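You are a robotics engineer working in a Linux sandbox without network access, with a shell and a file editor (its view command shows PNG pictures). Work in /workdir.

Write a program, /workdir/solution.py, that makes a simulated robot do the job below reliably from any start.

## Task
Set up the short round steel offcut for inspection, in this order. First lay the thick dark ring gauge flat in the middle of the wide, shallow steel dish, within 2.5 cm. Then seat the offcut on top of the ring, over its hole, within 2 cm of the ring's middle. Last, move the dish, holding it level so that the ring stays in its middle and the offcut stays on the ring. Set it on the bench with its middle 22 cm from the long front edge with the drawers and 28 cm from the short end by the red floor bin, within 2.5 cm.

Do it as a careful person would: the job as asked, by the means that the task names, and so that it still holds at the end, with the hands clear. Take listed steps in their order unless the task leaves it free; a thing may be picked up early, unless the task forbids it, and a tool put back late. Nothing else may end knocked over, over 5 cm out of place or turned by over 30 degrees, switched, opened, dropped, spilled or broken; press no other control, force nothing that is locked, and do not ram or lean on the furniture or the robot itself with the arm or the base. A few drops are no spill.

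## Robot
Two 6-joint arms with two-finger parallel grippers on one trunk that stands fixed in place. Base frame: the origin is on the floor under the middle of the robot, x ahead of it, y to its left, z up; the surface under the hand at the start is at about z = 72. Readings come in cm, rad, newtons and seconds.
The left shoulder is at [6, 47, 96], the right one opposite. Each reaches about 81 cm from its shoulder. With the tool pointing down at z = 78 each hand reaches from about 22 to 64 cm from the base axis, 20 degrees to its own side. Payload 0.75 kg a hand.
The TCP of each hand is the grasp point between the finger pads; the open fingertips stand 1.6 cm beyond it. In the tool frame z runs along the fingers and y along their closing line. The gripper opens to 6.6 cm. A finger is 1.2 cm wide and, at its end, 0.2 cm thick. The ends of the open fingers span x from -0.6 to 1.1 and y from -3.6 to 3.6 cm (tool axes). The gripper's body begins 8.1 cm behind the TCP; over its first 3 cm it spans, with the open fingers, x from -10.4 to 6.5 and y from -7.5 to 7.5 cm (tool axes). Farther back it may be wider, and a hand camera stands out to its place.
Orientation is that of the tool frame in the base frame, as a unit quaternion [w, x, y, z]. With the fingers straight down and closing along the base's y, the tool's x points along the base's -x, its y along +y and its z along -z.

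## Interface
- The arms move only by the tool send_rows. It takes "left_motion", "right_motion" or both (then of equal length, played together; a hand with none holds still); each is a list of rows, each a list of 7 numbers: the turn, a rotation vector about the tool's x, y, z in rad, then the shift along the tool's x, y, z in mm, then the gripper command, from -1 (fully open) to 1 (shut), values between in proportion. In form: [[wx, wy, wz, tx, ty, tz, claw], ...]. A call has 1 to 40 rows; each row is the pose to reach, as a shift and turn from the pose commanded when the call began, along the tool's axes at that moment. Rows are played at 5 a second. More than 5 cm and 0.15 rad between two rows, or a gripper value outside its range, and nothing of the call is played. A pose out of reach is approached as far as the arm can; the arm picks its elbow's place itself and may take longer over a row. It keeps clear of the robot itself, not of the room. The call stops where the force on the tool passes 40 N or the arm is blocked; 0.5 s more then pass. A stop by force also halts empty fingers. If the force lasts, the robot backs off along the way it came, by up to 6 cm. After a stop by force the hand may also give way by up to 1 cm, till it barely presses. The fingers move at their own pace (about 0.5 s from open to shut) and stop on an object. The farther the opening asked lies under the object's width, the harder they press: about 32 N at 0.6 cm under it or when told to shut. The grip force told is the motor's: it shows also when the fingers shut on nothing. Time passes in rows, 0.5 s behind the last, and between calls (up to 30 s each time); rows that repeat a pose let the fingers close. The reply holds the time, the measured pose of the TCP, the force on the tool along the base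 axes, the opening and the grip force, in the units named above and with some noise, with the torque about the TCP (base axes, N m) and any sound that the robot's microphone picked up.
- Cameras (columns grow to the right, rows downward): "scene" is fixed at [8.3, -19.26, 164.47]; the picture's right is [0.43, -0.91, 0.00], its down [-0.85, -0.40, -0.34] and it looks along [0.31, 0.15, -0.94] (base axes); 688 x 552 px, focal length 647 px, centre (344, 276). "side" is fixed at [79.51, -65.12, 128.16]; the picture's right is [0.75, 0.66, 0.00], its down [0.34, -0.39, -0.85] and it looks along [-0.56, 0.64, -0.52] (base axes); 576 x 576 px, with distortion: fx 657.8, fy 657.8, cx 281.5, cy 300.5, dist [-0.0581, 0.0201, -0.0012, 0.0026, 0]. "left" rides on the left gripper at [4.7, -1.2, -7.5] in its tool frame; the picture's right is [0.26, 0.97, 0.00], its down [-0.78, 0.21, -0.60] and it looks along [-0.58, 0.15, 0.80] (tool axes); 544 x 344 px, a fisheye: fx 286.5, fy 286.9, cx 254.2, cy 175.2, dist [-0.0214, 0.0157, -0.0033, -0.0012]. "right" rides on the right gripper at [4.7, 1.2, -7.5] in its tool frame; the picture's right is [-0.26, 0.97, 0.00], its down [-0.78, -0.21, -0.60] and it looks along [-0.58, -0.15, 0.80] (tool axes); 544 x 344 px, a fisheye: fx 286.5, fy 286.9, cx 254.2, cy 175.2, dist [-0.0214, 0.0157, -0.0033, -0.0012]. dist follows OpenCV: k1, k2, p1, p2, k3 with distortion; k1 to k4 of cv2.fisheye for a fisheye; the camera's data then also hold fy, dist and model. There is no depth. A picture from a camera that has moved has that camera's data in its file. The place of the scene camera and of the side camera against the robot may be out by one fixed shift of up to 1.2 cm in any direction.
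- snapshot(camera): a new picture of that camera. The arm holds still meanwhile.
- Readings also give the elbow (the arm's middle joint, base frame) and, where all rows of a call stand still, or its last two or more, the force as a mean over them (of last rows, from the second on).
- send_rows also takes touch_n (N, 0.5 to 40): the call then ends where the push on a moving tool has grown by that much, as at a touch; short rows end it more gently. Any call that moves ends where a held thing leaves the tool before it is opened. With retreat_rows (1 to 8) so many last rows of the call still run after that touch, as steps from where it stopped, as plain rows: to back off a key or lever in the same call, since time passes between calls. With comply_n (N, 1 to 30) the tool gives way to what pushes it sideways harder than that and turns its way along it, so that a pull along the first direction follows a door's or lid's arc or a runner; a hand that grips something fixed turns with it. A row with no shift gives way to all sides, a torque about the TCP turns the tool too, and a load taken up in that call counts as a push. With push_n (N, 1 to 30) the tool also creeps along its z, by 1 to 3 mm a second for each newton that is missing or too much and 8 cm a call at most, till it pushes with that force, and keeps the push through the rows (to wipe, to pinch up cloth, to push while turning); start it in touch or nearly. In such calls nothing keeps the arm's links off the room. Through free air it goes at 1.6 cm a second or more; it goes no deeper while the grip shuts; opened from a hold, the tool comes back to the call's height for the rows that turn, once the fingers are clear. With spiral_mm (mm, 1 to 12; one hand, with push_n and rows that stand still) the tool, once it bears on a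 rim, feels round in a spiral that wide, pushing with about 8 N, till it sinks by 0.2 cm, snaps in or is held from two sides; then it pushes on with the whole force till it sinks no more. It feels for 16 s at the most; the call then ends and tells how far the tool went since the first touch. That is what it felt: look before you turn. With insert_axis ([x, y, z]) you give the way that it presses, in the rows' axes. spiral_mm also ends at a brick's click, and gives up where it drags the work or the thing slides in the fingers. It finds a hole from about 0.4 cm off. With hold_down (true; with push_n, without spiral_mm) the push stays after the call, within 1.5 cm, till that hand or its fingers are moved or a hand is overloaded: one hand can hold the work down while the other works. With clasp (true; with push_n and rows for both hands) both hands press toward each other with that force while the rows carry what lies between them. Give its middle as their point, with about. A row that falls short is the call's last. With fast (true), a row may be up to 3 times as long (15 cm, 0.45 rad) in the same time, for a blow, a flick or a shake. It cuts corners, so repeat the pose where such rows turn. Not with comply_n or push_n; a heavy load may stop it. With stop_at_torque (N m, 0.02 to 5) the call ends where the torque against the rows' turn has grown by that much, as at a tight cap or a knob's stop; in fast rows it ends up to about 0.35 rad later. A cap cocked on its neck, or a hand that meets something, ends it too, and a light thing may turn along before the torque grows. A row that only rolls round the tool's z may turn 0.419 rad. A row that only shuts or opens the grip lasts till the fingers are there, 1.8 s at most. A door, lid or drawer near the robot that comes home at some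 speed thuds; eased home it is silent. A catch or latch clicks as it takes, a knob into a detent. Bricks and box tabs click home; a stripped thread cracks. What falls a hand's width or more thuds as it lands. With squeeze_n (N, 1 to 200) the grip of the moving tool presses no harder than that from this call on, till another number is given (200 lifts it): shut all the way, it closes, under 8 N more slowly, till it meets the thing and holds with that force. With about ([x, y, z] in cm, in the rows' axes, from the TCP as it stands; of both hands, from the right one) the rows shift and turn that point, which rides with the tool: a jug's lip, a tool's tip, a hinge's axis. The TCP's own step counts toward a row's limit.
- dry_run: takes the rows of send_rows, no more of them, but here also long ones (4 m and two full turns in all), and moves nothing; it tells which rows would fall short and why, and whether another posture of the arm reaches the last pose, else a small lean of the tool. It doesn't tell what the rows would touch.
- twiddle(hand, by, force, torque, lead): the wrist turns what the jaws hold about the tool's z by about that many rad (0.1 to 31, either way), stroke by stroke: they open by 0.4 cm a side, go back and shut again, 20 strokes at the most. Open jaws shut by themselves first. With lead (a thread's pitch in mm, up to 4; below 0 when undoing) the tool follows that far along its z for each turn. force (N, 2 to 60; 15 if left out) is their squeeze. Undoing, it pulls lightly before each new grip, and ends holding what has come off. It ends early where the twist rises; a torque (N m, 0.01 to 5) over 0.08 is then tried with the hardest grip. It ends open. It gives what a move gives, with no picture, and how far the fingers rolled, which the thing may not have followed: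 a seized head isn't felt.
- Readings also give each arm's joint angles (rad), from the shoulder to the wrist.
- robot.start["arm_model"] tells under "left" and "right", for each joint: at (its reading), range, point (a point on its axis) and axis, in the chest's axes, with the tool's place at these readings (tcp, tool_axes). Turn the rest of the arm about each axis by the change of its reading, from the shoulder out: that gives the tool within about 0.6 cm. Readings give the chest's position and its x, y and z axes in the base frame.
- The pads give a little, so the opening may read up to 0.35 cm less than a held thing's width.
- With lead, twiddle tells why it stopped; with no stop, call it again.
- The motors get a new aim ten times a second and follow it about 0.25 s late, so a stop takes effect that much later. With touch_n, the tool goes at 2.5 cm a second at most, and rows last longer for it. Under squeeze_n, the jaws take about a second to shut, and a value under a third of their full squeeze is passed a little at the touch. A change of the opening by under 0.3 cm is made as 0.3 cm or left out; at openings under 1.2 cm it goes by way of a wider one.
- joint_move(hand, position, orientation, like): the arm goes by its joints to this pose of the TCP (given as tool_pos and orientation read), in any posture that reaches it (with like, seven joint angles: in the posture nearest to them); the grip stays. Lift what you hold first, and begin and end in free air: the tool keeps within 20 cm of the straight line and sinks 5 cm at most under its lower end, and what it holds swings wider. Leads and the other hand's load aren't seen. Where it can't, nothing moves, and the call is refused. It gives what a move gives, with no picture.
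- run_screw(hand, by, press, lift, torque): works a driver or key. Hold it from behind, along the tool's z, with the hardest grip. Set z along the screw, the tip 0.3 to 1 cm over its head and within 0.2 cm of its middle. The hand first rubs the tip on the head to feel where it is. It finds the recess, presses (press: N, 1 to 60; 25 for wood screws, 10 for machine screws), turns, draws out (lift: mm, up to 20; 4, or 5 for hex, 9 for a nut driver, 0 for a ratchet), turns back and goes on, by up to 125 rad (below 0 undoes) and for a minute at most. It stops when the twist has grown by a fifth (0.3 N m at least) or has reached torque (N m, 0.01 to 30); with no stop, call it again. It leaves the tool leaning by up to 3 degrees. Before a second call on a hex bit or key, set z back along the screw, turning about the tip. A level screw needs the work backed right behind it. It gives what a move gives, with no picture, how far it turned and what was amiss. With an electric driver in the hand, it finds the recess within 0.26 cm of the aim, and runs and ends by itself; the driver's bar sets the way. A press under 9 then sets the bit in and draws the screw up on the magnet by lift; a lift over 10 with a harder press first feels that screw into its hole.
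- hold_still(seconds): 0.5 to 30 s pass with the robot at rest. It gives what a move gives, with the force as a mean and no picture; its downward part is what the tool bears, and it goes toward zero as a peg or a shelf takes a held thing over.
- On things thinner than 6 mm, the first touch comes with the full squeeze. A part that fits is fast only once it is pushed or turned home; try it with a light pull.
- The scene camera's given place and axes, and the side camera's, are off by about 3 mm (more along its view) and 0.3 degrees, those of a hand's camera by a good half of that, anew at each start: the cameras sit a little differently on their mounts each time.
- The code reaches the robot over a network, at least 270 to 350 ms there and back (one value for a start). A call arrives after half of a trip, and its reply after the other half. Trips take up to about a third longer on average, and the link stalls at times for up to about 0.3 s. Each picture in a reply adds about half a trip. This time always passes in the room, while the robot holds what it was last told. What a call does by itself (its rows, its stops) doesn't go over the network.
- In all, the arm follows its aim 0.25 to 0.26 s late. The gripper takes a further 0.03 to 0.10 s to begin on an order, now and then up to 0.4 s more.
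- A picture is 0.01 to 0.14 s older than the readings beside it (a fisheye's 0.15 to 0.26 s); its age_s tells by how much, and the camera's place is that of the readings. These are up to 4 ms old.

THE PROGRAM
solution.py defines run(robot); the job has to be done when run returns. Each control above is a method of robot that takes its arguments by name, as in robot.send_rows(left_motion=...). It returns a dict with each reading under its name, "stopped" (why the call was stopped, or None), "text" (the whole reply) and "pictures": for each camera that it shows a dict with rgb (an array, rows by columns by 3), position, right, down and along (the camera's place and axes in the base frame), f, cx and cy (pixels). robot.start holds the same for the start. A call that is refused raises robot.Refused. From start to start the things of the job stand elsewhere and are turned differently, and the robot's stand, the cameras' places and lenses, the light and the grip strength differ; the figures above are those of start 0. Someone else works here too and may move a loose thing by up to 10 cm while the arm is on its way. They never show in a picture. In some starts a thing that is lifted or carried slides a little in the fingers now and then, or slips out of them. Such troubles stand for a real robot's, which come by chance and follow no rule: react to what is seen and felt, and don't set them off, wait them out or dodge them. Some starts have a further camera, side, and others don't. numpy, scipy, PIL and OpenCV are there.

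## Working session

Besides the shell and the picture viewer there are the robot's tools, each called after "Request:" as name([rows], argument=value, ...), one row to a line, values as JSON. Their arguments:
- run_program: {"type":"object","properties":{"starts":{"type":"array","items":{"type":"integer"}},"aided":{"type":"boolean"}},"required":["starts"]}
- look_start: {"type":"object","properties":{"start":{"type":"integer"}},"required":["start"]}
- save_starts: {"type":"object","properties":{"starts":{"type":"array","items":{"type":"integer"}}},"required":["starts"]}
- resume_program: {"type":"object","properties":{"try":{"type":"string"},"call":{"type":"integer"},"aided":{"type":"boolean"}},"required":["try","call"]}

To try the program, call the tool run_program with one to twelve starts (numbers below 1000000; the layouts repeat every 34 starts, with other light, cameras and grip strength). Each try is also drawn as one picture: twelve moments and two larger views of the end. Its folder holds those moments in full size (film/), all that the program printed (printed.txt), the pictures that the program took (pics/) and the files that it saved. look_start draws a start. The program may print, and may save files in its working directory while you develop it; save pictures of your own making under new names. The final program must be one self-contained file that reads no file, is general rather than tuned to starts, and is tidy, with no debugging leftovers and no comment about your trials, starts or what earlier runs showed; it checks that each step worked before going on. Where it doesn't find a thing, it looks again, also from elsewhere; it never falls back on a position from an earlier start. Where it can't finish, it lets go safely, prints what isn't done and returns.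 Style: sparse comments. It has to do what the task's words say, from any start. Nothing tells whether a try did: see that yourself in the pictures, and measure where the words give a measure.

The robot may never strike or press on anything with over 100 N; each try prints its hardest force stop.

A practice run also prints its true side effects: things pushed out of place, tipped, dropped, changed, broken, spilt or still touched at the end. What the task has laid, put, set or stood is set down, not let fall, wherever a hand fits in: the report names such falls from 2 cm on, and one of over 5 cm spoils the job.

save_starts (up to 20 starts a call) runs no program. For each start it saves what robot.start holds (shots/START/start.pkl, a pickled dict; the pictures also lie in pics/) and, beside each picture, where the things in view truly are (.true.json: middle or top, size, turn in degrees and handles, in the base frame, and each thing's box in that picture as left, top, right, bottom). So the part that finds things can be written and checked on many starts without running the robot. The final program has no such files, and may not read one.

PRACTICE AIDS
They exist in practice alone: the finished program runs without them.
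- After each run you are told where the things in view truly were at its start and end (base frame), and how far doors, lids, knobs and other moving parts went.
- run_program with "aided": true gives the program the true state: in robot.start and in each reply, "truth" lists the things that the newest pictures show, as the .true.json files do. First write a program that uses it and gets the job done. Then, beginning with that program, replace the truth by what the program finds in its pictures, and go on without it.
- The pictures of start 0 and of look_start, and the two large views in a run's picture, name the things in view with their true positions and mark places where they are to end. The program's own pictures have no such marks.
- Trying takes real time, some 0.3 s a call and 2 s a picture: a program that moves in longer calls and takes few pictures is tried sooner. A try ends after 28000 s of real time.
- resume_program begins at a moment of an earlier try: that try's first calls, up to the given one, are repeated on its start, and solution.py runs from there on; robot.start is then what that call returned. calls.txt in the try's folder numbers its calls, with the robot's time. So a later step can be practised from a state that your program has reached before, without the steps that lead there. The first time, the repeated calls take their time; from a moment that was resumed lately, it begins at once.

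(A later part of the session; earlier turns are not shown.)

Request:
run_program(starts=[212,213,214,215,216,217,218,219,220,221,222,223])

```text
start 212: the program ran to its end; ended at 281 s after 132 calls; force stops 0; side effects: none; picture: runs/039_start212/film.png
truly, at the start (base frame, cm): thread ring gauge middle [36.0, 8.7, 73.2], turned -54.0 degrees; steel parts dish middle [31.7, -11.9, 74.1], turned 6.0 degrees; steel offcut middle [24.3, 4.6, 72.7], turned 89.0 degrees; bolt middle [54.0, 6.2, 72.9], turned 180.0 degrees; infeed switch middle [66.6, -22.0, 79.7], turned to 0.0 degrees (shut 0.0, open 60.0); bronze drive nut middle [71.0, 12.0, 74.0], turned -140.0 degrees; left bench drawer middle [37.5, -5.0, 60.3], slid to 0.0 (shut 0.0, open 38.0); bronze drive nut middle [70.0, 3.0, 74.0], turned -160.0 degrees; outfeed switch middle [66.6, -29.0, 79.7], turned to 0.0 degrees (shut 0.0, open 60.0); oil can middle [76.0, 36.0, 81.3], turned -172.0 degrees
truly, at the end (base frame, cm): thread ring gauge middle [41.0, 17.1, 74.6], turned -49.0 degrees; steel parts dish middle [40.8, 16.9, 74.1], turned 9.0 degrees; steel offcut middle [41.0, 16.9, 76.5], turned 168.0 degrees; steel bench top top [54.0, -55.0, 72.0], turned 180.0 degrees; red emergency stop middle [68.0, -56.3, 80.9], slid to 0.0 (shut 0.0, open 0.6); blue reset button middle [66.6, -49.0, 79.1], slid to -0.0 (shut 0.0, open 0.4); black stop button middle [66.6, -42.5, 79.1], slid to -0.0 (shut 0.0, open 0.4); green start button middle [66.6, -36.0, 79.1], slid to -0.0 (shut 0.0, open 0.4)
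truly, parts that move: infeed switch turns from 0 (shut) to 60 (open) degrees: 0 at the start, 0 to 0 on the way, 0 at the end; left bench drawer slides from 0 (shut) to 380 (open) mm: 0 at the start, 0 to 0 on the way, 0 at the end; outfeed switch turns from 0 (shut) to 60 (open) degrees: 0 at the start, 0 to 0 on the way, 0 at the end; black stop button slides from 0 (shut) to 4 (open) mm: -0 at the start, -0 to -0 on the way, -0 at the end; green start button slides from 0 (shut) to 4 (open) mm: -0 at the start, -0 to -0 on the way, -0 at the end; work lamp switch turns from 0 (shut) to 60 (open) degrees: 60 at the start, 60 to 60 on the way, 60 at the end; coolant pump switch turns from 0 (shut) to 60 (open) degrees: 60 at the start, 60 to 60 on the way, 60 at the end; red emergency stop slides from 0 (shut) to 6 (open) mm: 0 at the start, 0 to 0 on the way, 0 at the end
Done.

start 213: the program ran to its end; ended at 291 s after 135 calls; force stops 0; side effects: none; picture: runs/039_start213/film.png
truly, at the start (base frame, cm): thread ring gauge middle [49.4, -3.5, 73.2], turned -52.0 degrees; steel parts dish middle [40.6, -42.3, 74.1], turned -49.0 degrees; steel offcut middle [36.5, -27.4, 72.7], turned 86.0 degrees; steel bench top top [59.0, -60.0, 72.0], turned -180.0 degrees
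truly, at the end (base frame, cm): thread ring gauge middle [46.1, 11.5, 74.6], turned -67.0 degrees; steel parts dish middle [45.9, 11.7, 74.1], turned -44.0 degrees; steel offcut middle [45.3, 10.8, 76.5], turned 78.0 degrees; steel bench top top [59.0, -60.0, 72.0], turned -180.0 degrees; black stop button middle [71.6, -47.5, 79.1], slid to -0.0 (shut 0.0, open 0.4); green start button middle [71.6, -41.0, 79.1], slid to -0.0 (shut 0.0, open 0.4)
truly, parts that move: red emergency stop slides from 0 (shut) to 6 (open) mm: 0 at the start, 0 to 0 on the way, 0 at the end; blue reset button slides from 0 (shut) to 4 (open) mm: -0 at the start, -0 to -0 on the way, -0 at the end; black stop button slides from 0 (shut) to 4 (open) mm: -0 at the start, -0 to -0 on the way, -0 at the end; green start button slides from 0 (shut) to 4 (open) mm: -0 at the start, -0 to -0 on the way, -0 at the end; left bench drawer slides from 0 (shut) to 380 (open) mm: 0 at the start, 0 to 0 on the way, 0 at the end; infeed switch turns from 0 (shut) to 60 (open) degrees: 0 at the start, 0 to 0 on the way, 0 at the end; outfeed switch turns from 0 (shut) to 60 (open) degrees: 0 at the start, 0 to 0 on the way, 0 at the end; coolant pump switch turns from 0 (shut) to 60 (open) degrees: 60 at the start, 60 to 60 on the way, 60 at the end
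Setback: the right arm stopped in row 12 (right hand): the held thing left the tool; the commanded pose is now the measured one.
Done.

start 214: the program ran to its end; ended at 284 s after 133 calls; force stops 0; side effects: none; picture: runs/039_start214/film.png
truly, at the start (base frame, cm): thread ring gauge middle [39.7, -11.0, 73.2], turned 133.0 degrees; steel parts dish middle [33.3, -35.2, 74.1], turned -99.0 degrees; steel offcut middle [32.6, -20.9, 72.7], turned 147.0 degrees; steel bench top top [54.0, -55.0, 72.0], turned -180.0 degrees; bolt middle [54.0, -14.6, 72.9], turned 180.0 degrees; left bench drawer middle [37.5, -5.0, 60.3], slid to 0.0 (shut 0.0, open 38.0); outfeed switch middle [66.6, -29.0, 79.7], turned to 0.0 degrees (shut 0.0, open 60.0); green start button middle [66.6, -36.0, 79.1], slid to -0.0 (shut 0.0, open 0.4); black stop button middle [66.6, -42.5, 79.1], slid to -0.0 (shut 0.0, open 0.4); infeed switch middle [66.6, -22.0, 79.7], turned to 0.0 degrees (shut 0.0, open 60.0); bronze drive nut middle [70.0, 3.0, 74.0], turned -160.0 degrees; bronze drive nut middle [71.0, -5.0, 74.0], turned 180.0 degrees; blue reset button middle [66.6, -49.0, 79.1], slid to -0.0 (shut 0.0, open 0.4); bronze drive nut middle [71.0, 12.0, 74.0], turned -140.0 degrees
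truly, at the end (base frame, cm): thread ring gauge middle [41.1, 16.9, 74.6], turned 123.0 degrees; steel parts dish middle [41.0, 17.1, 74.1], turned -93.0 degrees; steel offcut middle [41.7, 15.7, 76.5], turned 135.0 degrees; steel bench top top [54.0, -55.0, 72.0], turned -180.0 degrees; red emergency stop middle [68.0, -56.3, 80.9], slid to 0.0 (shut 0.0, open 0.6); blue reset button middle [66.6, -49.0, 79.1], slid to -0.0 (shut 0.0, open 0.4); black stop button middle [66.6, -42.5, 79.1], slid to -0.0 (shut 0.0, open 0.4); green start button middle [66.6, -36.0, 79.1], slid to -0.0 (shut 0.0, open 0.4)
truly, parts that move: left bench drawer slides from 0 (shut) to 380 (open) mm: 0 at the start, 0 to 0 on the way, 0 at the end; outfeed switch turns from 0 (shut) to 60 (open) degrees: 0 at the start, 0 to 0 on the way, 0 at the end; green start button slides from 0 (shut) to 4 (open) mm: -0 at the start, -0 to -0 on the way, -0 at the end; black stop button slides from 0 (shut) to 4 (open) mm: -0 at the start, -0 to -0 on the way, -0 at the end; infeed switch turns from 0 (shut) to 60 (open) degrees: 0 at the start, 0 to 0 on the way, 0 at the end; blue reset button slides from 0 (shut) to 4 (open) mm: -0 at the start, -0 to -0 on the way, -0 at the end; red emergency stop slides from 0 (shut) to 6 (open) mm: 0 at the start, 0 to 0 on the way, 0 at the end; coolant pump switch turns from 0 (shut) to 60 (open) degrees: 60 at the start, 60 to 60 on the way, 60 at the end
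Done.

start 215: the program ran to its end; ended at 230 s after 105 calls; force stops 0; side effects: none; picture: runs/039_start215/film.png
truly, at the start (base frame, cm): thread ring gauge middle [52.2, -19.9, 73.2], turned -156.0 degrees; steel parts dish middle [30.6, -34.1, 74.1], turned -138.0 degrees; steel offcut middle [33.6, -8.2, 72.7], turned 40.0 degrees; outfeed switch middle [66.6, -34.0, 79.7], turned to 0.0 degrees (shut 0.0, open 60.0); infeed switch middle [66.6, -27.0, 79.7], turned to 0.0 degrees (shut 0.0, open 60.0); green start button middle [66.6, -41.0, 79.1], slid to -0.0 (shut 0.0, open 0.4); bolt middle [54.0, -13.2, 72.9], turned 180.0 degrees; black stop button middle [66.6, -47.5, 79.1], slid to -0.0 (shut 0.0, open 0.4)
truly, at the end (base frame, cm): thread ring gauge middle [41.5, 12.1, 74.6], turned -174.0 degrees; steel parts dish middle [41.1, 12.2, 74.1], turned -160.0 degrees; steel offcut middle [41.3, 11.2, 76.5], turned -1.0 degrees; steel bench top top [54.0, -60.0, 72.0], turned -180.0 degrees; green start button middle [66.6, -41.0, 79.1], slid to -0.0 (shut 0.0, open 0.4); outfeed switch middle [66.6, -34.0, 79.7], turned to 0.0 degrees (shut 0.0, open 60.0)
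truly, parts that move: outfeed switch turns from 0 (shut) to 60 (open) degrees: 0 at the start, 0 to 0 on the way, 0 at the end; infeed switch turns from 0 (shut) to 60 (open) degrees: 0 at the start, 0 to 0 on the way, 0 at the end; green start button slides from 0 (shut) to 4 (open) mm: -0 at the start, -0 to -0 on the way, -0 at the end; black stop button slides from 0 (shut) to 4 (open) mm: -0 at the start, -0 to -0 on the way, -0 at the end; red emergency stop slides from 0 (shut) to 6 (open) mm: 0 at the start, 0 to 0 on the way, 0 at the end; blue reset button slides from 0 (shut) to 4 (open) mm: -0 at the start, -0 to -0 on the way, -0 at the end; yellow zero button slides from 0 (shut) to 4 (open) mm: -0 at the start, -0 to -0 on the way, -0 at the end; left bench drawer slides from 0 (shut) to 380 (open) mm: 0 at the start, 0 to 0 on the way, 0 at the end
Done.

start 216: the program ran to its end; ended at 229 s after 113 calls; force stops 0; side effects: none; picture: runs/039_start216/film.png
truly, at the start (base frame, cm): thread ring gauge middle [35.2, -30.2, 73.2], turned -90.0 degrees; steel parts dish middle [42.8, -44.7, 74.1], turned -61.0 degrees; steel offcut middle [40.2, -24.7, 72.7], turned 23.0 degrees; steel bench top top [49.0, -65.0, 72.0], turned -180.0 degrees; bolt middle [49.0, -22.2, 72.9], turned 180.0 degrees; infeed switch middle [61.6, -32.0, 79.7], turned to 0.0 degrees (shut 0.0, open 60.0); outfeed switch middle [61.6, -39.0, 79.7], turned to 0.0 degrees (shut 0.0, open 60.0); green start button middle [61.6, -46.0, 79.1], slid to -0.0 (shut 0.0, open 0.4); bronze drive nut middle [65.0, -7.0, 74.0], turned -160.0 degrees; bronze drive nut middle [66.0, 2.0, 74.0], turned -140.0 degrees; black stop button middle [61.6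, -52.5, 79.1], slid to -0.0 (shut 0.0, open 0.4); bronze drive nut middle [66.0, -15.0, 74.0], turned 180.0 degrees
truly, at the end (base frame, cm): thread ring gauge middle [35.3, 6.3, 74.6], turned -97.0 degrees; steel parts dish middle [34.9, 6.5, 74.1], turned -51.0 degrees; steel offcut middle [35.5, 5.6, 76.5], turned 1.0 degrees; steel bench top top [49.0, -65.0, 72.0], turned -180.0 degrees; blue reset button middle [61.6, -59.0, 79.1], slid to -0.0 (shut 0.0, open 0.4); red emergency stop middle [63.0, -66.3, 80.9], slid to 0.0 (shut 0.0, open 0.6); black stop button middle [61.6, -52.5, 79.1], slid to -0.0 (shut 0.0, open 0.4); green start button middle [61.6, -46.0, 79.1], slid to -0.0 (shut 0.0, open 0.4); outfeed switch middle [61.6, -39.0, 79.7], turned to 0.0 degrees (shut 0.0, open 60.0); yellow zero button middle [71.5, -59.0, 79.1], slid to -0.0 (shut 0.0, open 0.4); grey jog pusher button middle [71.5, -52.5, 79.1], slid to -0.0 (shut 0.0, open 0.4); white jog dies button middle [71.5, -46.0, 79.1], slid to -0.0 (shut 0.0, open 0.4); infeed switch middle [61.6, -32.0, 79.7], turned to 0.0 degrees (shut 0.0, open 60.0); work lamp switch middle [71.5, -39.0, 79.7], turned to 60.0 degrees (shut 0.0, open 60.0)
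truly, parts that move: infeed switch turns from 0 (shut) to 60 (open) degrees: 0 at the start, 0 to 0 on the way, 0 at the end; outfeed switch turns from 0 (shut) to 60 (open) degrees: 0 at the start, 0 to 0 on the way, 0 at the end; green start button slides from 0 (shut) to 4 (open) mm: -0 at the start, -0 to -0 on the way, -0 at the end; black stop button slides from 0 (shut) to 4 (open) mm: -0 at the start, -0 to -0 on the way, -0 at the end; blue reset button slides from 0 (shut) to 4 (open) mm: -0 at the start, -0 to -0 on the way, -0 at the end; red emergency stop slides from 0 (shut) to 6 (open) mm: 0 at the start, 0 to 0 on the way, 0 at the end; yellow zero button slides from 0 (shut) to 4 (open) mm: -0 at the start, -0 to -0 on the way, -0 at the end; grey jog pusher button slides from 0 (shut) to 4 (open) mm: -0 at the start, -0 to -0 on the way, -0 at the end
Done.

start 217: the program ran to its end; ended at 353 s after 169 calls; force stops 0; side effects: none; picture: runs/039_start217/film.png
truly, at the start (base frame, cm): thread ring gauge middle [48.8, -4.2, 73.2], turned -50.0 degrees; steel parts dish middle [57.8, -31.6, 74.1], turned 16.0 degrees; steel offcut middle [51.8, 2.4, 72.7], turned 132.0 degrees; steel bench top top [59.0, -60.0, 72.0], turned 180.0 degrees; infeed switch middle [71.6, -27.0, 79.7], turned to 0.0 degrees (shut 0.0, open 60.0); outfeed switch middle [71.6, -34.0, 79.7], turned to 0.0 degrees (shut 0.0, open 60.0); green start button middle [71.6, -41.0, 79.1], slid to -0.0 (shut 0.0, open 0.4); left bench drawer middle [42.5, -10.0, 60.3], slid to 0.0 (shut 0.0, open 38.0); black stop button middle [71.6, -47.5, 79.1], slid to -0.0 (shut 0.0, open 0.4); bolt middle [65.5, -2.0, 72.9], turned 180.0 degrees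; coolant pump switch middle [81.5, -27.0, 79.7], turned to 60.0 degrees (shut 0.0, open 60.0); work lamp switch middle [81.5, -34.0, 79.7], turned to 60.0 degrees (shut 0.0, open 60.0); blue reset button middle [71.6, -54.0, 79.1], slid to -0.0 (shut 0.0, open 0.4); bronze drive nut middle [76.0, -10.0, 74.0], turned 180.0 degrees; white jog dies button middle [81.5, -41.0, 79.1], slid to -0.0 (shut 0.0, open 0.4)
truly, at the end (base frame, cm): thread ring gauge middle [45.7, 12.0, 74.6], turned -96.0 degrees; steel parts dish middle [45.5, 12.2, 74.1], turned 2.0 degrees; steel offcut middle [45.7, 11.9, 76.5], turned 64.0 degrees; steel bench top top [59.0, -60.0, 72.0], turned 180.0 degrees; blue reset button middle [71.6, -54.0, 79.1], slid to -0.0 (shut 0.0, open 0.4); red emergency stop middle [73.0, -61.3, 80.9], slid to 0.0 (shut 0.0, open 0.6); black stop button middle [71.6, -47.5, 79.1], slid to -0.0 (shut 0.0, open 0.4); green start button middle [71.6, -41.0, 79.1], slid to -0.0 (shut 0.0, open 0.4)
truly, parts that move: infeed switch turns from 0 (shut) to 60 (open) degrees: 0 at the start, 0 to 0 on the way, 0 at the end; outfeed switch turns from 0 (shut) to 60 (open) degrees: 0 at the start, 0 to 0 on the way, 0 at the end; green start button slides from 0 (shut) to 4 (open) mm: -0 at the start, -0 to -0 on the way, -0 at the end; left bench drawer slides from 0 (shut) to 380 (open) mm: 0 at the start, 0 to 0 on the way, 0 at the end; black stop button slides from 0 (shut) to 4 (open) mm: -0 at the start, -0 to -0 on the way, -0 at the end; coolant pump switch turns from 0 (shut) to 60 (open) degrees: 60 at the start, 60 to 60 on the way, 60 at the end; work lamp switch turns from 0 (shut) to 60 (open) degrees: 60 at the start, 60 to 60 on the way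, 60 at the end; blue reset button slides from 0 (shut) to 4 (open) mm: -0 at the start, -0 to -0 on the way, -0 at the end
Done.

start 218: the program ran to its end; ended at 274 s after 130 calls; force stops 0; side effects: none; picture: runs/039_start218/film.png
truly, at the start (base frame, cm): thread ring gauge middle [28.9, -9.6, 73.2], turned -55.0 degrees; steel parts dish middle [33.5, -35.0, 74.1], turned 86.0 degrees; steel offcut middle [23.4, 0.0, 72.7], turned 105.0 degrees; bolt middle [45.0, -2.0, 72.9], turned 180.0 degrees; left bench drawer middle [37.5, -10.0, 60.3], slid to 0.0 (shut 0.0, open 38.0); outfeed switch middle [66.6, -34.0, 79.7], turned to 0.0 degrees (shut 0.0, open 60.0); green start button middle [66.6, -41.0, 79.1], slid to -0.0 (shut 0.0, open 0.4); infeed switch middle [66.6, -27.0, 79.7], turned to 0.0 degrees (shut 0.0, open 60.0); black stop button middle [66.6, -47.5, 79.1], slid to -0.0 (shut 0.0, open 0.4)
truly, at the end (base frame, cm): thread ring gauge middle [41.9, 12.2, 74.6], turned -84.0 degrees; steel parts dish middle [41.3, 12.0, 74.1], turned 85.0 degrees; steel offcut middle [41.7, 11.5, 76.5], turned 119.0 degrees; steel bench top top [54.0, -60.0, 72.0], turned -180.0 degrees; red emergency stop middle [68.0, -61.3, 80.9], slid to 0.0 (shut 0.0, open 0.6); blue reset button middle [66.6, -54.0, 79.1], slid to -0.0 (shut 0.0, open 0.4); black stop button middle [66.6, -47.5, 79.1], slid to -0.0 (shut 0.0, open 0.4); green start button middle [66.6, -41.0, 79.1], slid to -0.0 (shut 0.0, open 0.4); outfeed switch middle [66.6, -34.0, 79.7], turned to 0.0 degrees (shut 0.0, open 60.0)
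truly, parts that move: left bench drawer slides from 0 (shut) to 380 (open) mm: 0 at the start, 0 to 0 on the way, 0 at the end; outfeed switch turns from 0 (shut) to 60 (open) degrees: 0 at the start, 0 to 0 on the way, 0 at the end; green start button slides from 0 (shut) to 4 (open) mm: -0 at the start, -0 to -0 on the way, -0 at the end; infeed switch turns from 0 (shut) to 60 (open) degrees: 0 at the start, 0 to 0 on the way, 0 at the end; black stop button slides from 0 (shut) to 4 (open) mm: -0 at the start, -0 to -0 on the way, -0 at the end; blue reset button slides from 0 (shut) to 4 (open) mm: -0 at the start, -0 to -0 on the way, -0 at the end; yellow zero button slides from 0 (shut) to 4 (open) mm: -0 at the start, -0 to -0 on the way, -0 at the end; work lamp switch turns from 0 (shut) to 60 (open) degrees: 60 at the start, 60 to 60 on the way, 60 at the end
Done.

start 219: the program ran to its end; ended at 284 s after 136 calls; force stops 0; side effects: none; picture: runs/039_start219/film.png
truly, at the start (base frame, cm): thread ring gauge middle [36.3, -16.4, 73.2], turned 71.0 degrees; steel parts dish middle [38.4, -34.5, 74.1], turned -91.0 degrees; steel offcut middle [29.3, -6.3, 72.7], turned -44.0 degrees; steel bench top top [54.0, -55.0, 72.0], turned -180.0 degrees; bolt middle [54.0, -8.1, 72.9], turned 180.0 degrees; left bench drawer middle [37.5, -5.0, 60.3], slid to 0.0 (shut 0.0, open 38.0); green start button middle [66.6, -36.0, 79.1], slid to -0.0 (shut 0.0, open 0.4); outfeed switch middle [66.6, -29.0, 79.7], turned to 0.0 degrees (shut 0.0, open 60.0); black stop button middle [66.6, -42.5, 79.1], slid to -0.0 (shut 0.0, open 0.4); infeed switch middle [66.6, -22.0, 79.7], turned to 0.0 degrees (shut 0.0, open 60.0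); bronze drive nut middle [70.0, 3.0, 74.0], turned -160.0 degrees; bronze drive nut middle [71.0, -5.0, 74.0], turned 180.0 degrees; blue reset button middle [66.6, -49.0, 79.1], slid to -0.0 (shut 0.0, open 0.4); bronze drive nut middle [71.0, 12.0, 74.0], turned -140.0 degrees
truly, at the end (base frame, cm): thread ring gauge middle [41.2, 16.2, 74.6], turned 60.0 degrees; steel parts dish middle [40.4, 17.2, 74.1], turned -93.0 degrees; steel offcut middle [41.2, 15.2, 76.5], turned -73.0 degrees; steel bench top top [54.0, -55.0, 72.0], turned -180.0 degrees; red emergency stop middle [68.0, -56.3, 80.9], slid to 0.0 (shut 0.0, open 0.6); blue reset button middle [66.6, -49.0, 79.1], slid to -0.0 (shut 0.0, open 0.4); black stop button middle [66.6, -42.5, 79.1], slid to -0.0 (shut 0.0, open 0.4); green start button middle [66.6, -36.0, 79.1], slid to -0.0 (shut 0.0, open 0.4); yellow zero button middle [76.5, -49.0, 79.1], slid to -0.0 (shut 0.0, open 0.4)
truly, parts that move: left bench drawer slides from 0 (shut) to 380 (open) mm: 0 at the start, 0 to 0 on the way, 0 at the end; green start button slides from 0 (shut) to 4 (open) mm: -0 at the start, -0 to -0 on the way, -0 at the end; outfeed switch turns from 0 (shut) to 60 (open) degrees: 0 at the start, 0 to 0 on the way, 0 at the end; black stop button slides from 0 (shut) to 4 (open) mm: -0 at the start, -0 to -0 on the way, -0 at the end; infeed switch turns from 0 (shut) to 60 (open) degrees: 0 at the start, 0 to 0 on the way, 0 at the end; blue reset button slides from 0 (shut) to 4 (open) mm: -0 at the start, -0 to -0 on the way, -0 at the end; red emergency stop slides from 0 (shut) to 6 (open) mm: 0 at the start, 0 to 0 on the way, 0 at the end; coolant pump switch turns from 0 (shut) to 60 (open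) degrees: 60 at the start, 60 to 60 on the way, 60 at the end
Done.

start 220: the program ran to its end; ended at 243 s after 110 calls; force stops 0; side effects: none; picture: runs/039_start220/film.png
truly, at the start (base frame, cm): thread ring gauge middle [24.5, -12.4, 73.2], turned -177.0 degrees; steel parts dish middle [40.0, -38.2, 74.1], turned -36.0 degrees; steel offcut middle [29.3, -5.1, 72.7], turned 84.0 degrees; bolt middle [46.9, -7.0, 72.9], turned 180.0 degrees; left bench drawer middle [37.5, -15.0, 60.3], slid to 0.0 (shut 0.0, open 38.0); infeed switch middle [66.6, -32.0, 79.7], turned to 0.0 degrees (shut 0.0, open 60.0); outfeed switch middle [66.6, -39.0, 79.7], turned to 0.0 degrees (shut 0.0, open 60.0); green start button middle [66.6, -46.0, 79.1], slid to -0.0 (shut 0.0, open 0.4); bronze drive nut middle [70.0, -7.0, 74.0], turned -160.0 degrees
truly, at the end (base frame, cm): thread ring gauge middle [41.5, 6.3, 74.6], turned -166.0 degrees; steel parts dish middle [41.1, 6.8, 74.1], turned -40.0 degrees; steel offcut middle [41.2, 5.8, 76.5], turned 37.0 degrees; steel bench top top [54.0, -65.0, 72.0], turned 180.0 degrees; red emergency stop middle [68.0, -66.3, 80.9], slid to 0.0 (shut 0.0, open 0.6); outfeed switch middle [66.6, -39.0, 79.7], turned to 0.0 degrees (shut 0.0, open 60.0); infeed switch middle [66.6, -32.0, 79.7], turned to 0.0 degrees (shut 0.0, open 60.0)
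truly, parts that move: left bench drawer slides from 0 (shut) to 380 (open) mm: 0 at the start, 0 to 0 on the way, 0 at the end; infeed switch turns from 0 (shut) to 60 (open) degrees: 0 at the start, 0 to 0 on the way, 0 at the end; outfeed switch turns from 0 (shut) to 60 (open) degrees: 0 at the start, 0 to 0 on the way, 0 at the end; green start button slides from 0 (shut) to 4 (open) mm: -0 at the start, -0 to -0 on the way, -0 at the end; black stop button slides from 0 (shut) to 4 (open) mm: -0 at the start, -0 to -0 on the way, -0 at the end; yellow zero button slides from 0 (shut) to 4 (open) mm: -0 at the start, -0 to -0 on the way, -0 at the end; grey jog pusher button slides from 0 (shut) to 4 (open) mm: -0 at the start, -0 to -0 on the way, -0 at the end; coolant pump switch turns from 0 (shut) to 60 (open) degrees: 60 at the start, 60 to 60 on the way, 60 at the end
Done.

start 221: the program ran to its end; ended at 247 s after 116 calls; force stops 0; side effects: none; picture: runs/039_start221/film.png
truly, at the start (base frame, cm): thread ring gauge middle [44.5, -8.3, 73.2], turned -12.0 degrees; steel parts dish middle [56.2, -25.1, 74.1], turned 103.0 degrees; steel offcut middle [29.7, -12.7, 72.7], turned -42.0 degrees; steel bench top top [59.0, -65.0, 72.0], turned 180.0 degrees; infeed switch middle [71.6, -32.0, 79.7], turned to 0.0 degrees (shut 0.0, open 60.0); bolt middle [59.0, 2.3, 72.9], turned 180.0 degrees; outfeed switch middle [71.6, -39.0, 79.7], turned to 0.0 degrees (shut 0.0, open 60.0); left bench drawer middle [42.5, -15.0, 60.3], slid to 0.0 (shut 0.0, open 38.0); green start button middle [71.6, -46.0, 79.1], slid to -0.0 (shut 0.0, open 0.4); bronze drive nut middle [76.0, -15.0, 74.0], turned 180.0 degrees; coolant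 pump switch middle [81.5, -32.0, 79.7], turned to 60.0 degrees (shut 0.0, open 60.0); work lamp switch middle [81.5, -39.0, 79.7], turned to 60.0 degrees (shut 0.0, open 60.0); bronze drive nut middle [75.0, -7.0, 74.0], turned -160.0 degrees
truly, at the end (base frame, cm): thread ring gauge middle [45.7, 7.4, 74.6], turned -22.0 degrees; steel parts dish middle [45.7, 7.5, 74.1], turned 124.0 degrees; steel offcut middle [45.5, 6.8, 76.5], turned -22.0 degrees; steel bench top top [59.0, -65.0, 72.0], turned 180.0 degrees; red emergency stop middle [73.0, -66.3, 80.9], slid to 0.0 (shut 0.0, open 0.6); green start button middle [71.6, -46.0, 79.1], slid to -0.0 (shut 0.0, open 0.4); outfeed switch middle [71.6, -39.0, 79.7], turned to 0.0 degrees (shut 0.0, open 60.0)
truly, parts that move: infeed switch turns from 0 (shut) to 60 (open) degrees: 0 at the start, 0 to 0 on the way, 0 at the end; outfeed switch turns from 0 (shut) to 60 (open) degrees: 0 at the start, 0 to 0 on the way, 0 at the end; left bench drawer slides from 0 (shut) to 380 (open) mm: 0 at the start, 0 to 0 on the way, 0 at the end; green start button slides from 0 (shut) to 4 (open) mm: -0 at the start, -0 to -0 on the way, -0 at the end; coolant pump switch turns from 0 (shut) to 60 (open) degrees: 60 at the start, 60 to 60 on the way, 60 at the end; work lamp switch turns from 0 (shut) to 60 (open) degrees: 60 at the start, 60 to 60 on the way, 60 at the end; red emergency stop slides from 0 (shut) to 6 (open) mm: 0 at the start, 0 to 0 on the way, 0 at the end; grey jog pusher button slides from 0 (shut) to 4 (open) mm: -0 at the start, -0 to -0 on the way, -0 at the end
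Setback: the ring is not where it was.
Done.

start 222: the program ran to its end; ended at 234 s after 112 calls; force stops 0; side effects: none; picture: runs/039_start222/film.png
truly, at the start (base frame, cm): thread ring gauge middle [33.6, -13.2, 73.2], turned 101.0 degrees; steel parts dish middle [47.5, -47.3, 74.1], turned -104.0 degrees; steel offcut middle [37.8, -23.0, 72.7], turned 61.0 degrees; steel bench top top [49.0, -60.0, 72.0], turned -180.0 degrees; bolt middle [49.0, -21.0, 72.9], turned 180.0 degrees; outfeed switch middle [61.6, -34.0, 79.7], turned to 0.0 degrees (shut 0.0, open 60.0); green start button middle [61.6, -41.0, 79.1], slid to -0.0 (shut 0.0, open 0.4); infeed switch middle [61.6, -27.0, 79.7], turned to 0.0 degrees (shut 0.0, open 60.0); black stop button middle [61.6, -47.5, 79.1], slid to -0.0 (shut 0.0, open 0.4); blue reset button middle [61.6, -54.0, 79.1], slid to -0.0 (shut 0.0, open 0.4); bronze drive nut middle [65.0, -2.0, 74.0], turned -160.0 degrees; work lamp switch middle [71.5, -34.0, 79.7], turned to 60.0 degrees (shut 0.0, open 60.0); white jog dies button middle [71.5, -41.0, 79.1], slid to -0.0 (shut 0.0, open 0.4); bronze drive nut middle [66.0, 7.0, 74.0], turned -140.0 degrees; coolant pump switch middle [71.5, -27.0, 79.7], turned to 60.0 degrees (shut 0.0, open 60.0); bronze drive nut middle [66.0, -10.0, 74.0], turned 180.0 degrees
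truly, at the end (base frame, cm): thread ring gauge middle [37.0, 11.0, 74.6], turned 61.0 degrees; steel parts dish middle [36.7, 11.5, 74.1], turned -108.0 degrees; steel offcut middle [36.7, 10.4, 76.5], turned 25.0 degrees; steel bench top top [49.0, -60.0, 72.0], turned -180.0 degrees; red emergency stop middle [63.0, -61.3, 80.9], slid to 0.0 (shut 0.0, open 0.6); blue reset button middle [61.6, -54.0, 79.1], slid to -0.0 (shut 0.0, open 0.4); black stop button middle [61.6, -47.5, 79.1], slid to -0.0 (shut 0.0, open 0.4); green start button middle [61.6, -41.0, 79.1], slid to -0.0 (shut 0.0, open 0.4); outfeed switch middle [61.6, -34.0, 79.7], turned to 0.0 degrees (shut 0.0, open 60.0); yellow zero button middle [71.5, -54.0, 79.1], slid to -0.0 (shut 0.0, open 0.4); grey jog pusher button middle [71.5, -47.5, 79.1], slid to -0.0 (shut 0.0, open 0.4); white jog dies button middle [71.5, -41.0, 79.1], slid to -0.0 (shut 0.0, open 0.4); infeed switch middle [61.6, -27.0, 79.7], turned to 0.0 degrees (shut 0.0, open 60.0); gauge jaw middle [73.0, -76.0, 76.1], slid to 0.0 (shut 0.0, open 10.0)
truly, parts that move: outfeed switch turns from 0 (shut) to 60 (open) degrees: 0 at the start, 0 to 0 on the way, 0 at the end; green start button slides from 0 (shut) to 4 (open) mm: -0 at the start, -0 to -0 on the way, -0 at the end; infeed switch turns from 0 (shut) to 60 (open) degrees: 0 at the start, 0 to 0 on the way, 0 at the end; black stop button slides from 0 (shut) to 4 (open) mm: -0 at the start, -0 to -0 on the way, -0 at the end; blue reset button slides from 0 (shut) to 4 (open) mm: -0 at the start, -0 to -0 on the way, -0 at the end; work lamp switch turns from 0 (shut) to 60 (open) degrees: 60 at the start, 60 to 60 on the way, 60 at the end; white jog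 dies button slides from 0 (shut) to 4 (open) mm: -0 at the start, -0 to -0 on the way, -0 at the end; coolant pump switch turns from 0 (shut) to 60 (open) degrees: 60 at the start, 60 to 60 on the way, 60 at the end
Done.

start 223: the program ran to its end; ended at 237 s after 114 calls; force stops 0; side effects: none; picture: runs/039_start223/film.png
truly, at the start (base frame, cm): thread ring gauge middle [49.0, -7.9, 73.2], turned 77.0 degrees; steel parts dish middle [50.8, -32.3, 74.1], turned -166.0 degrees; steel offcut middle [36.5, -24.2, 72.7], turned 54.0 degrees; steel bench top top [54.0, -60.0, 72.0], turned 180.0 degrees; green start button middle [66.6, -41.0, 79.1], slid to -0.0 (shut 0.0, open 0.4); outfeed switch middle [66.6, -34.0, 79.7], turned to 0.0 degrees (shut 0.0, open 60.0); black stop button middle [66.6, -47.5, 79.1], slid to -0.0 (shut 0.0, open 0.4); bolt middle [61.7, -2.0, 72.9], turned 180.0 degrees; infeed switch middle [66.6, -27.0, 79.7], turned to 0.0 degrees (shut 0.0, open 60.0); left bench drawer middle [37.5, -10.0, 60.3], slid to 0.0 (shut 0.0, open 38.0); blue reset button middle [66.6, -54.0, 79.1], slid to -0.0 (shut 0.0, open 0.4); red emergency stop middle [68.0, -61.3, 80.9], slid to 0.0 (shut 0.0, open 0.6); bronze drive nut middle [70.0, -2.0, 74.0], turned -160.0 degrees; white jog dies button middle [76.5, -41.0, 79.1], slid to -0.0 (shut 0.0, open 0.4); work lamp switch middle [76.5, -34.0, 79.7], turned to 60.0 degrees (shut 0.0, open 60.0); bronze drive nut middle [71.0, 7.0, 74.0], turned -140.0 degrees
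truly, at the end (base frame, cm): thread ring gauge middle [41.9, 12.4, 74.6], turned 53.0 degrees; steel parts dish middle [41.5, 12.4, 74.1], turned -159.0 degrees; steel offcut middle [41.8, 11.9, 76.5], turned 46.0 degrees; steel bench top top [54.0, -60.0, 72.0], turned 180.0 degrees; blue reset button middle [66.6, -54.0, 79.1], slid to -0.0 (shut 0.0, open 0.4); black stop button middle [66.6, -47.5, 79.1], slid to -0.0 (shut 0.0, open 0.4); green start button middle [66.6, -41.0, 79.1], slid to -0.0 (shut 0.0, open 0.4); outfeed switch middle [66.6, -34.0, 79.7], turned to 0.0 degrees (shut 0.0, open 60.0); yellow zero button middle [76.5, -54.0, 79.1], slid to -0.0 (shut 0.0, open 0.4)
truly, parts that move: green start button slides from 0 (shut) to 4 (open) mm: -0 at the start, -0 to -0 on the way, -0 at the end; outfeed switch turns from 0 (shut) to 60 (open) degrees: 0 at the start, 0 to 0 on the way, 0 at the end; black stop button slides from 0 (shut) to 4 (open) mm: -0 at the start, -0 to -0 on the way, -0 at the end; infeed switch turns from 0 (shut) to 60 (open) degrees: 0 at the start, 0 to 0 on the way, 0 at the end; left bench drawer slides from 0 (shut) to 380 (open) mm: 0 at the start, 0 to 0 on the way, 0 at the end; blue reset button slides from 0 (shut) to 4 (open) mm: -0 at the start, -0 to -0 on the way, -0 at the end; red emergency stop slides from 0 (shut) to 6 (open) mm: 0 at the start, 0 to 0 on the way, 0 at the end; white jog dies button slides from 0 (shut) to 4 (open) mm: -0 at the start, -0 to -0 on the way, -0 at the end
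Done.
```

View /workdir/runs/039_start213/film.png

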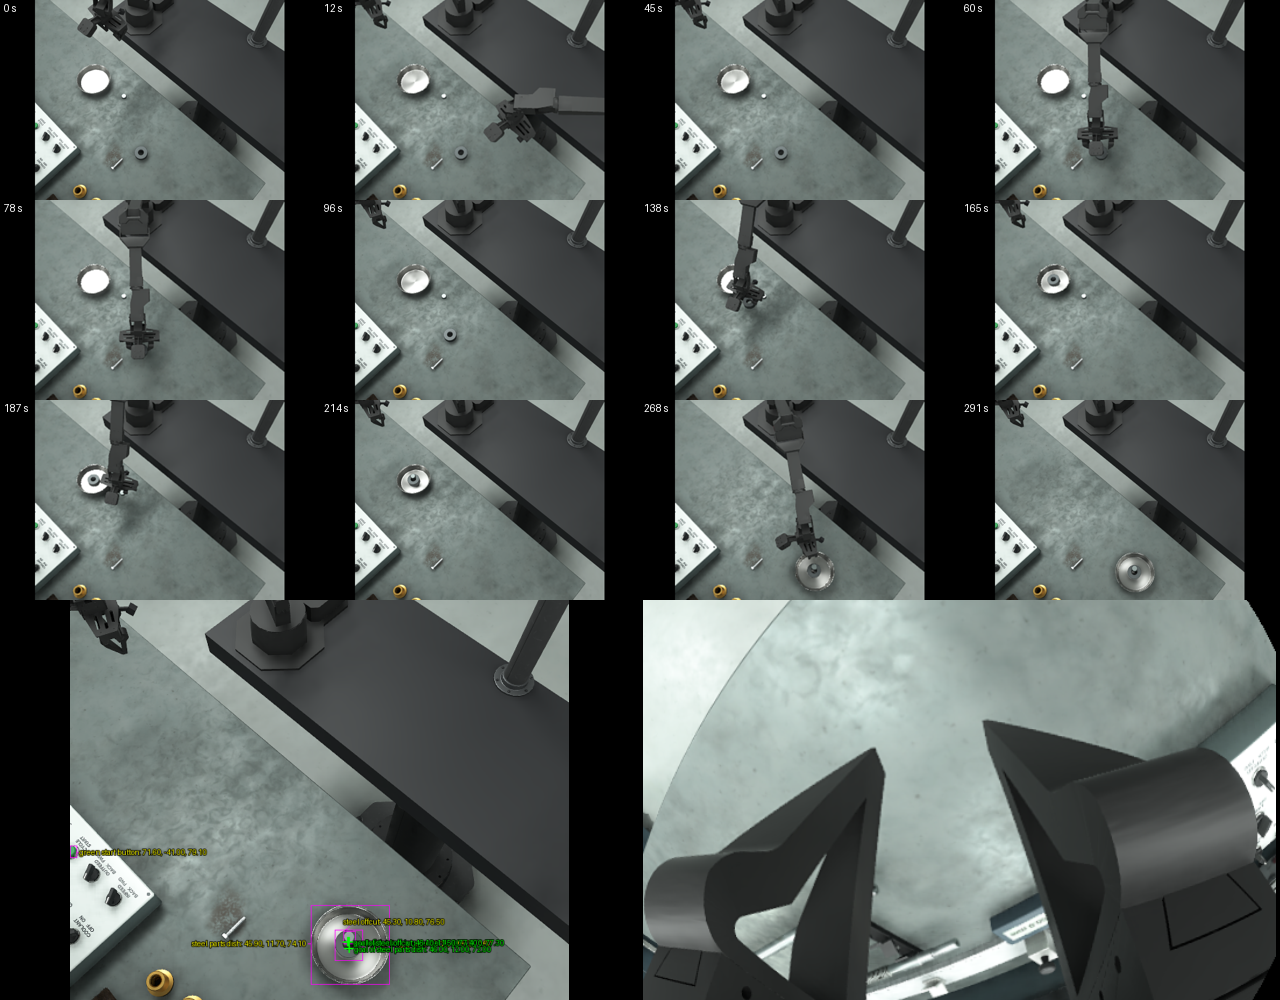

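```bash
cd /workdir && ls runs/039_start213; grep -n -i -B3 -A3 "left the tool" runs/039_start213/calls.txt | cut -c1-200 | head -30
```

```text
calls.txt
film
film.png
pics
printed.txt
solution.py
```

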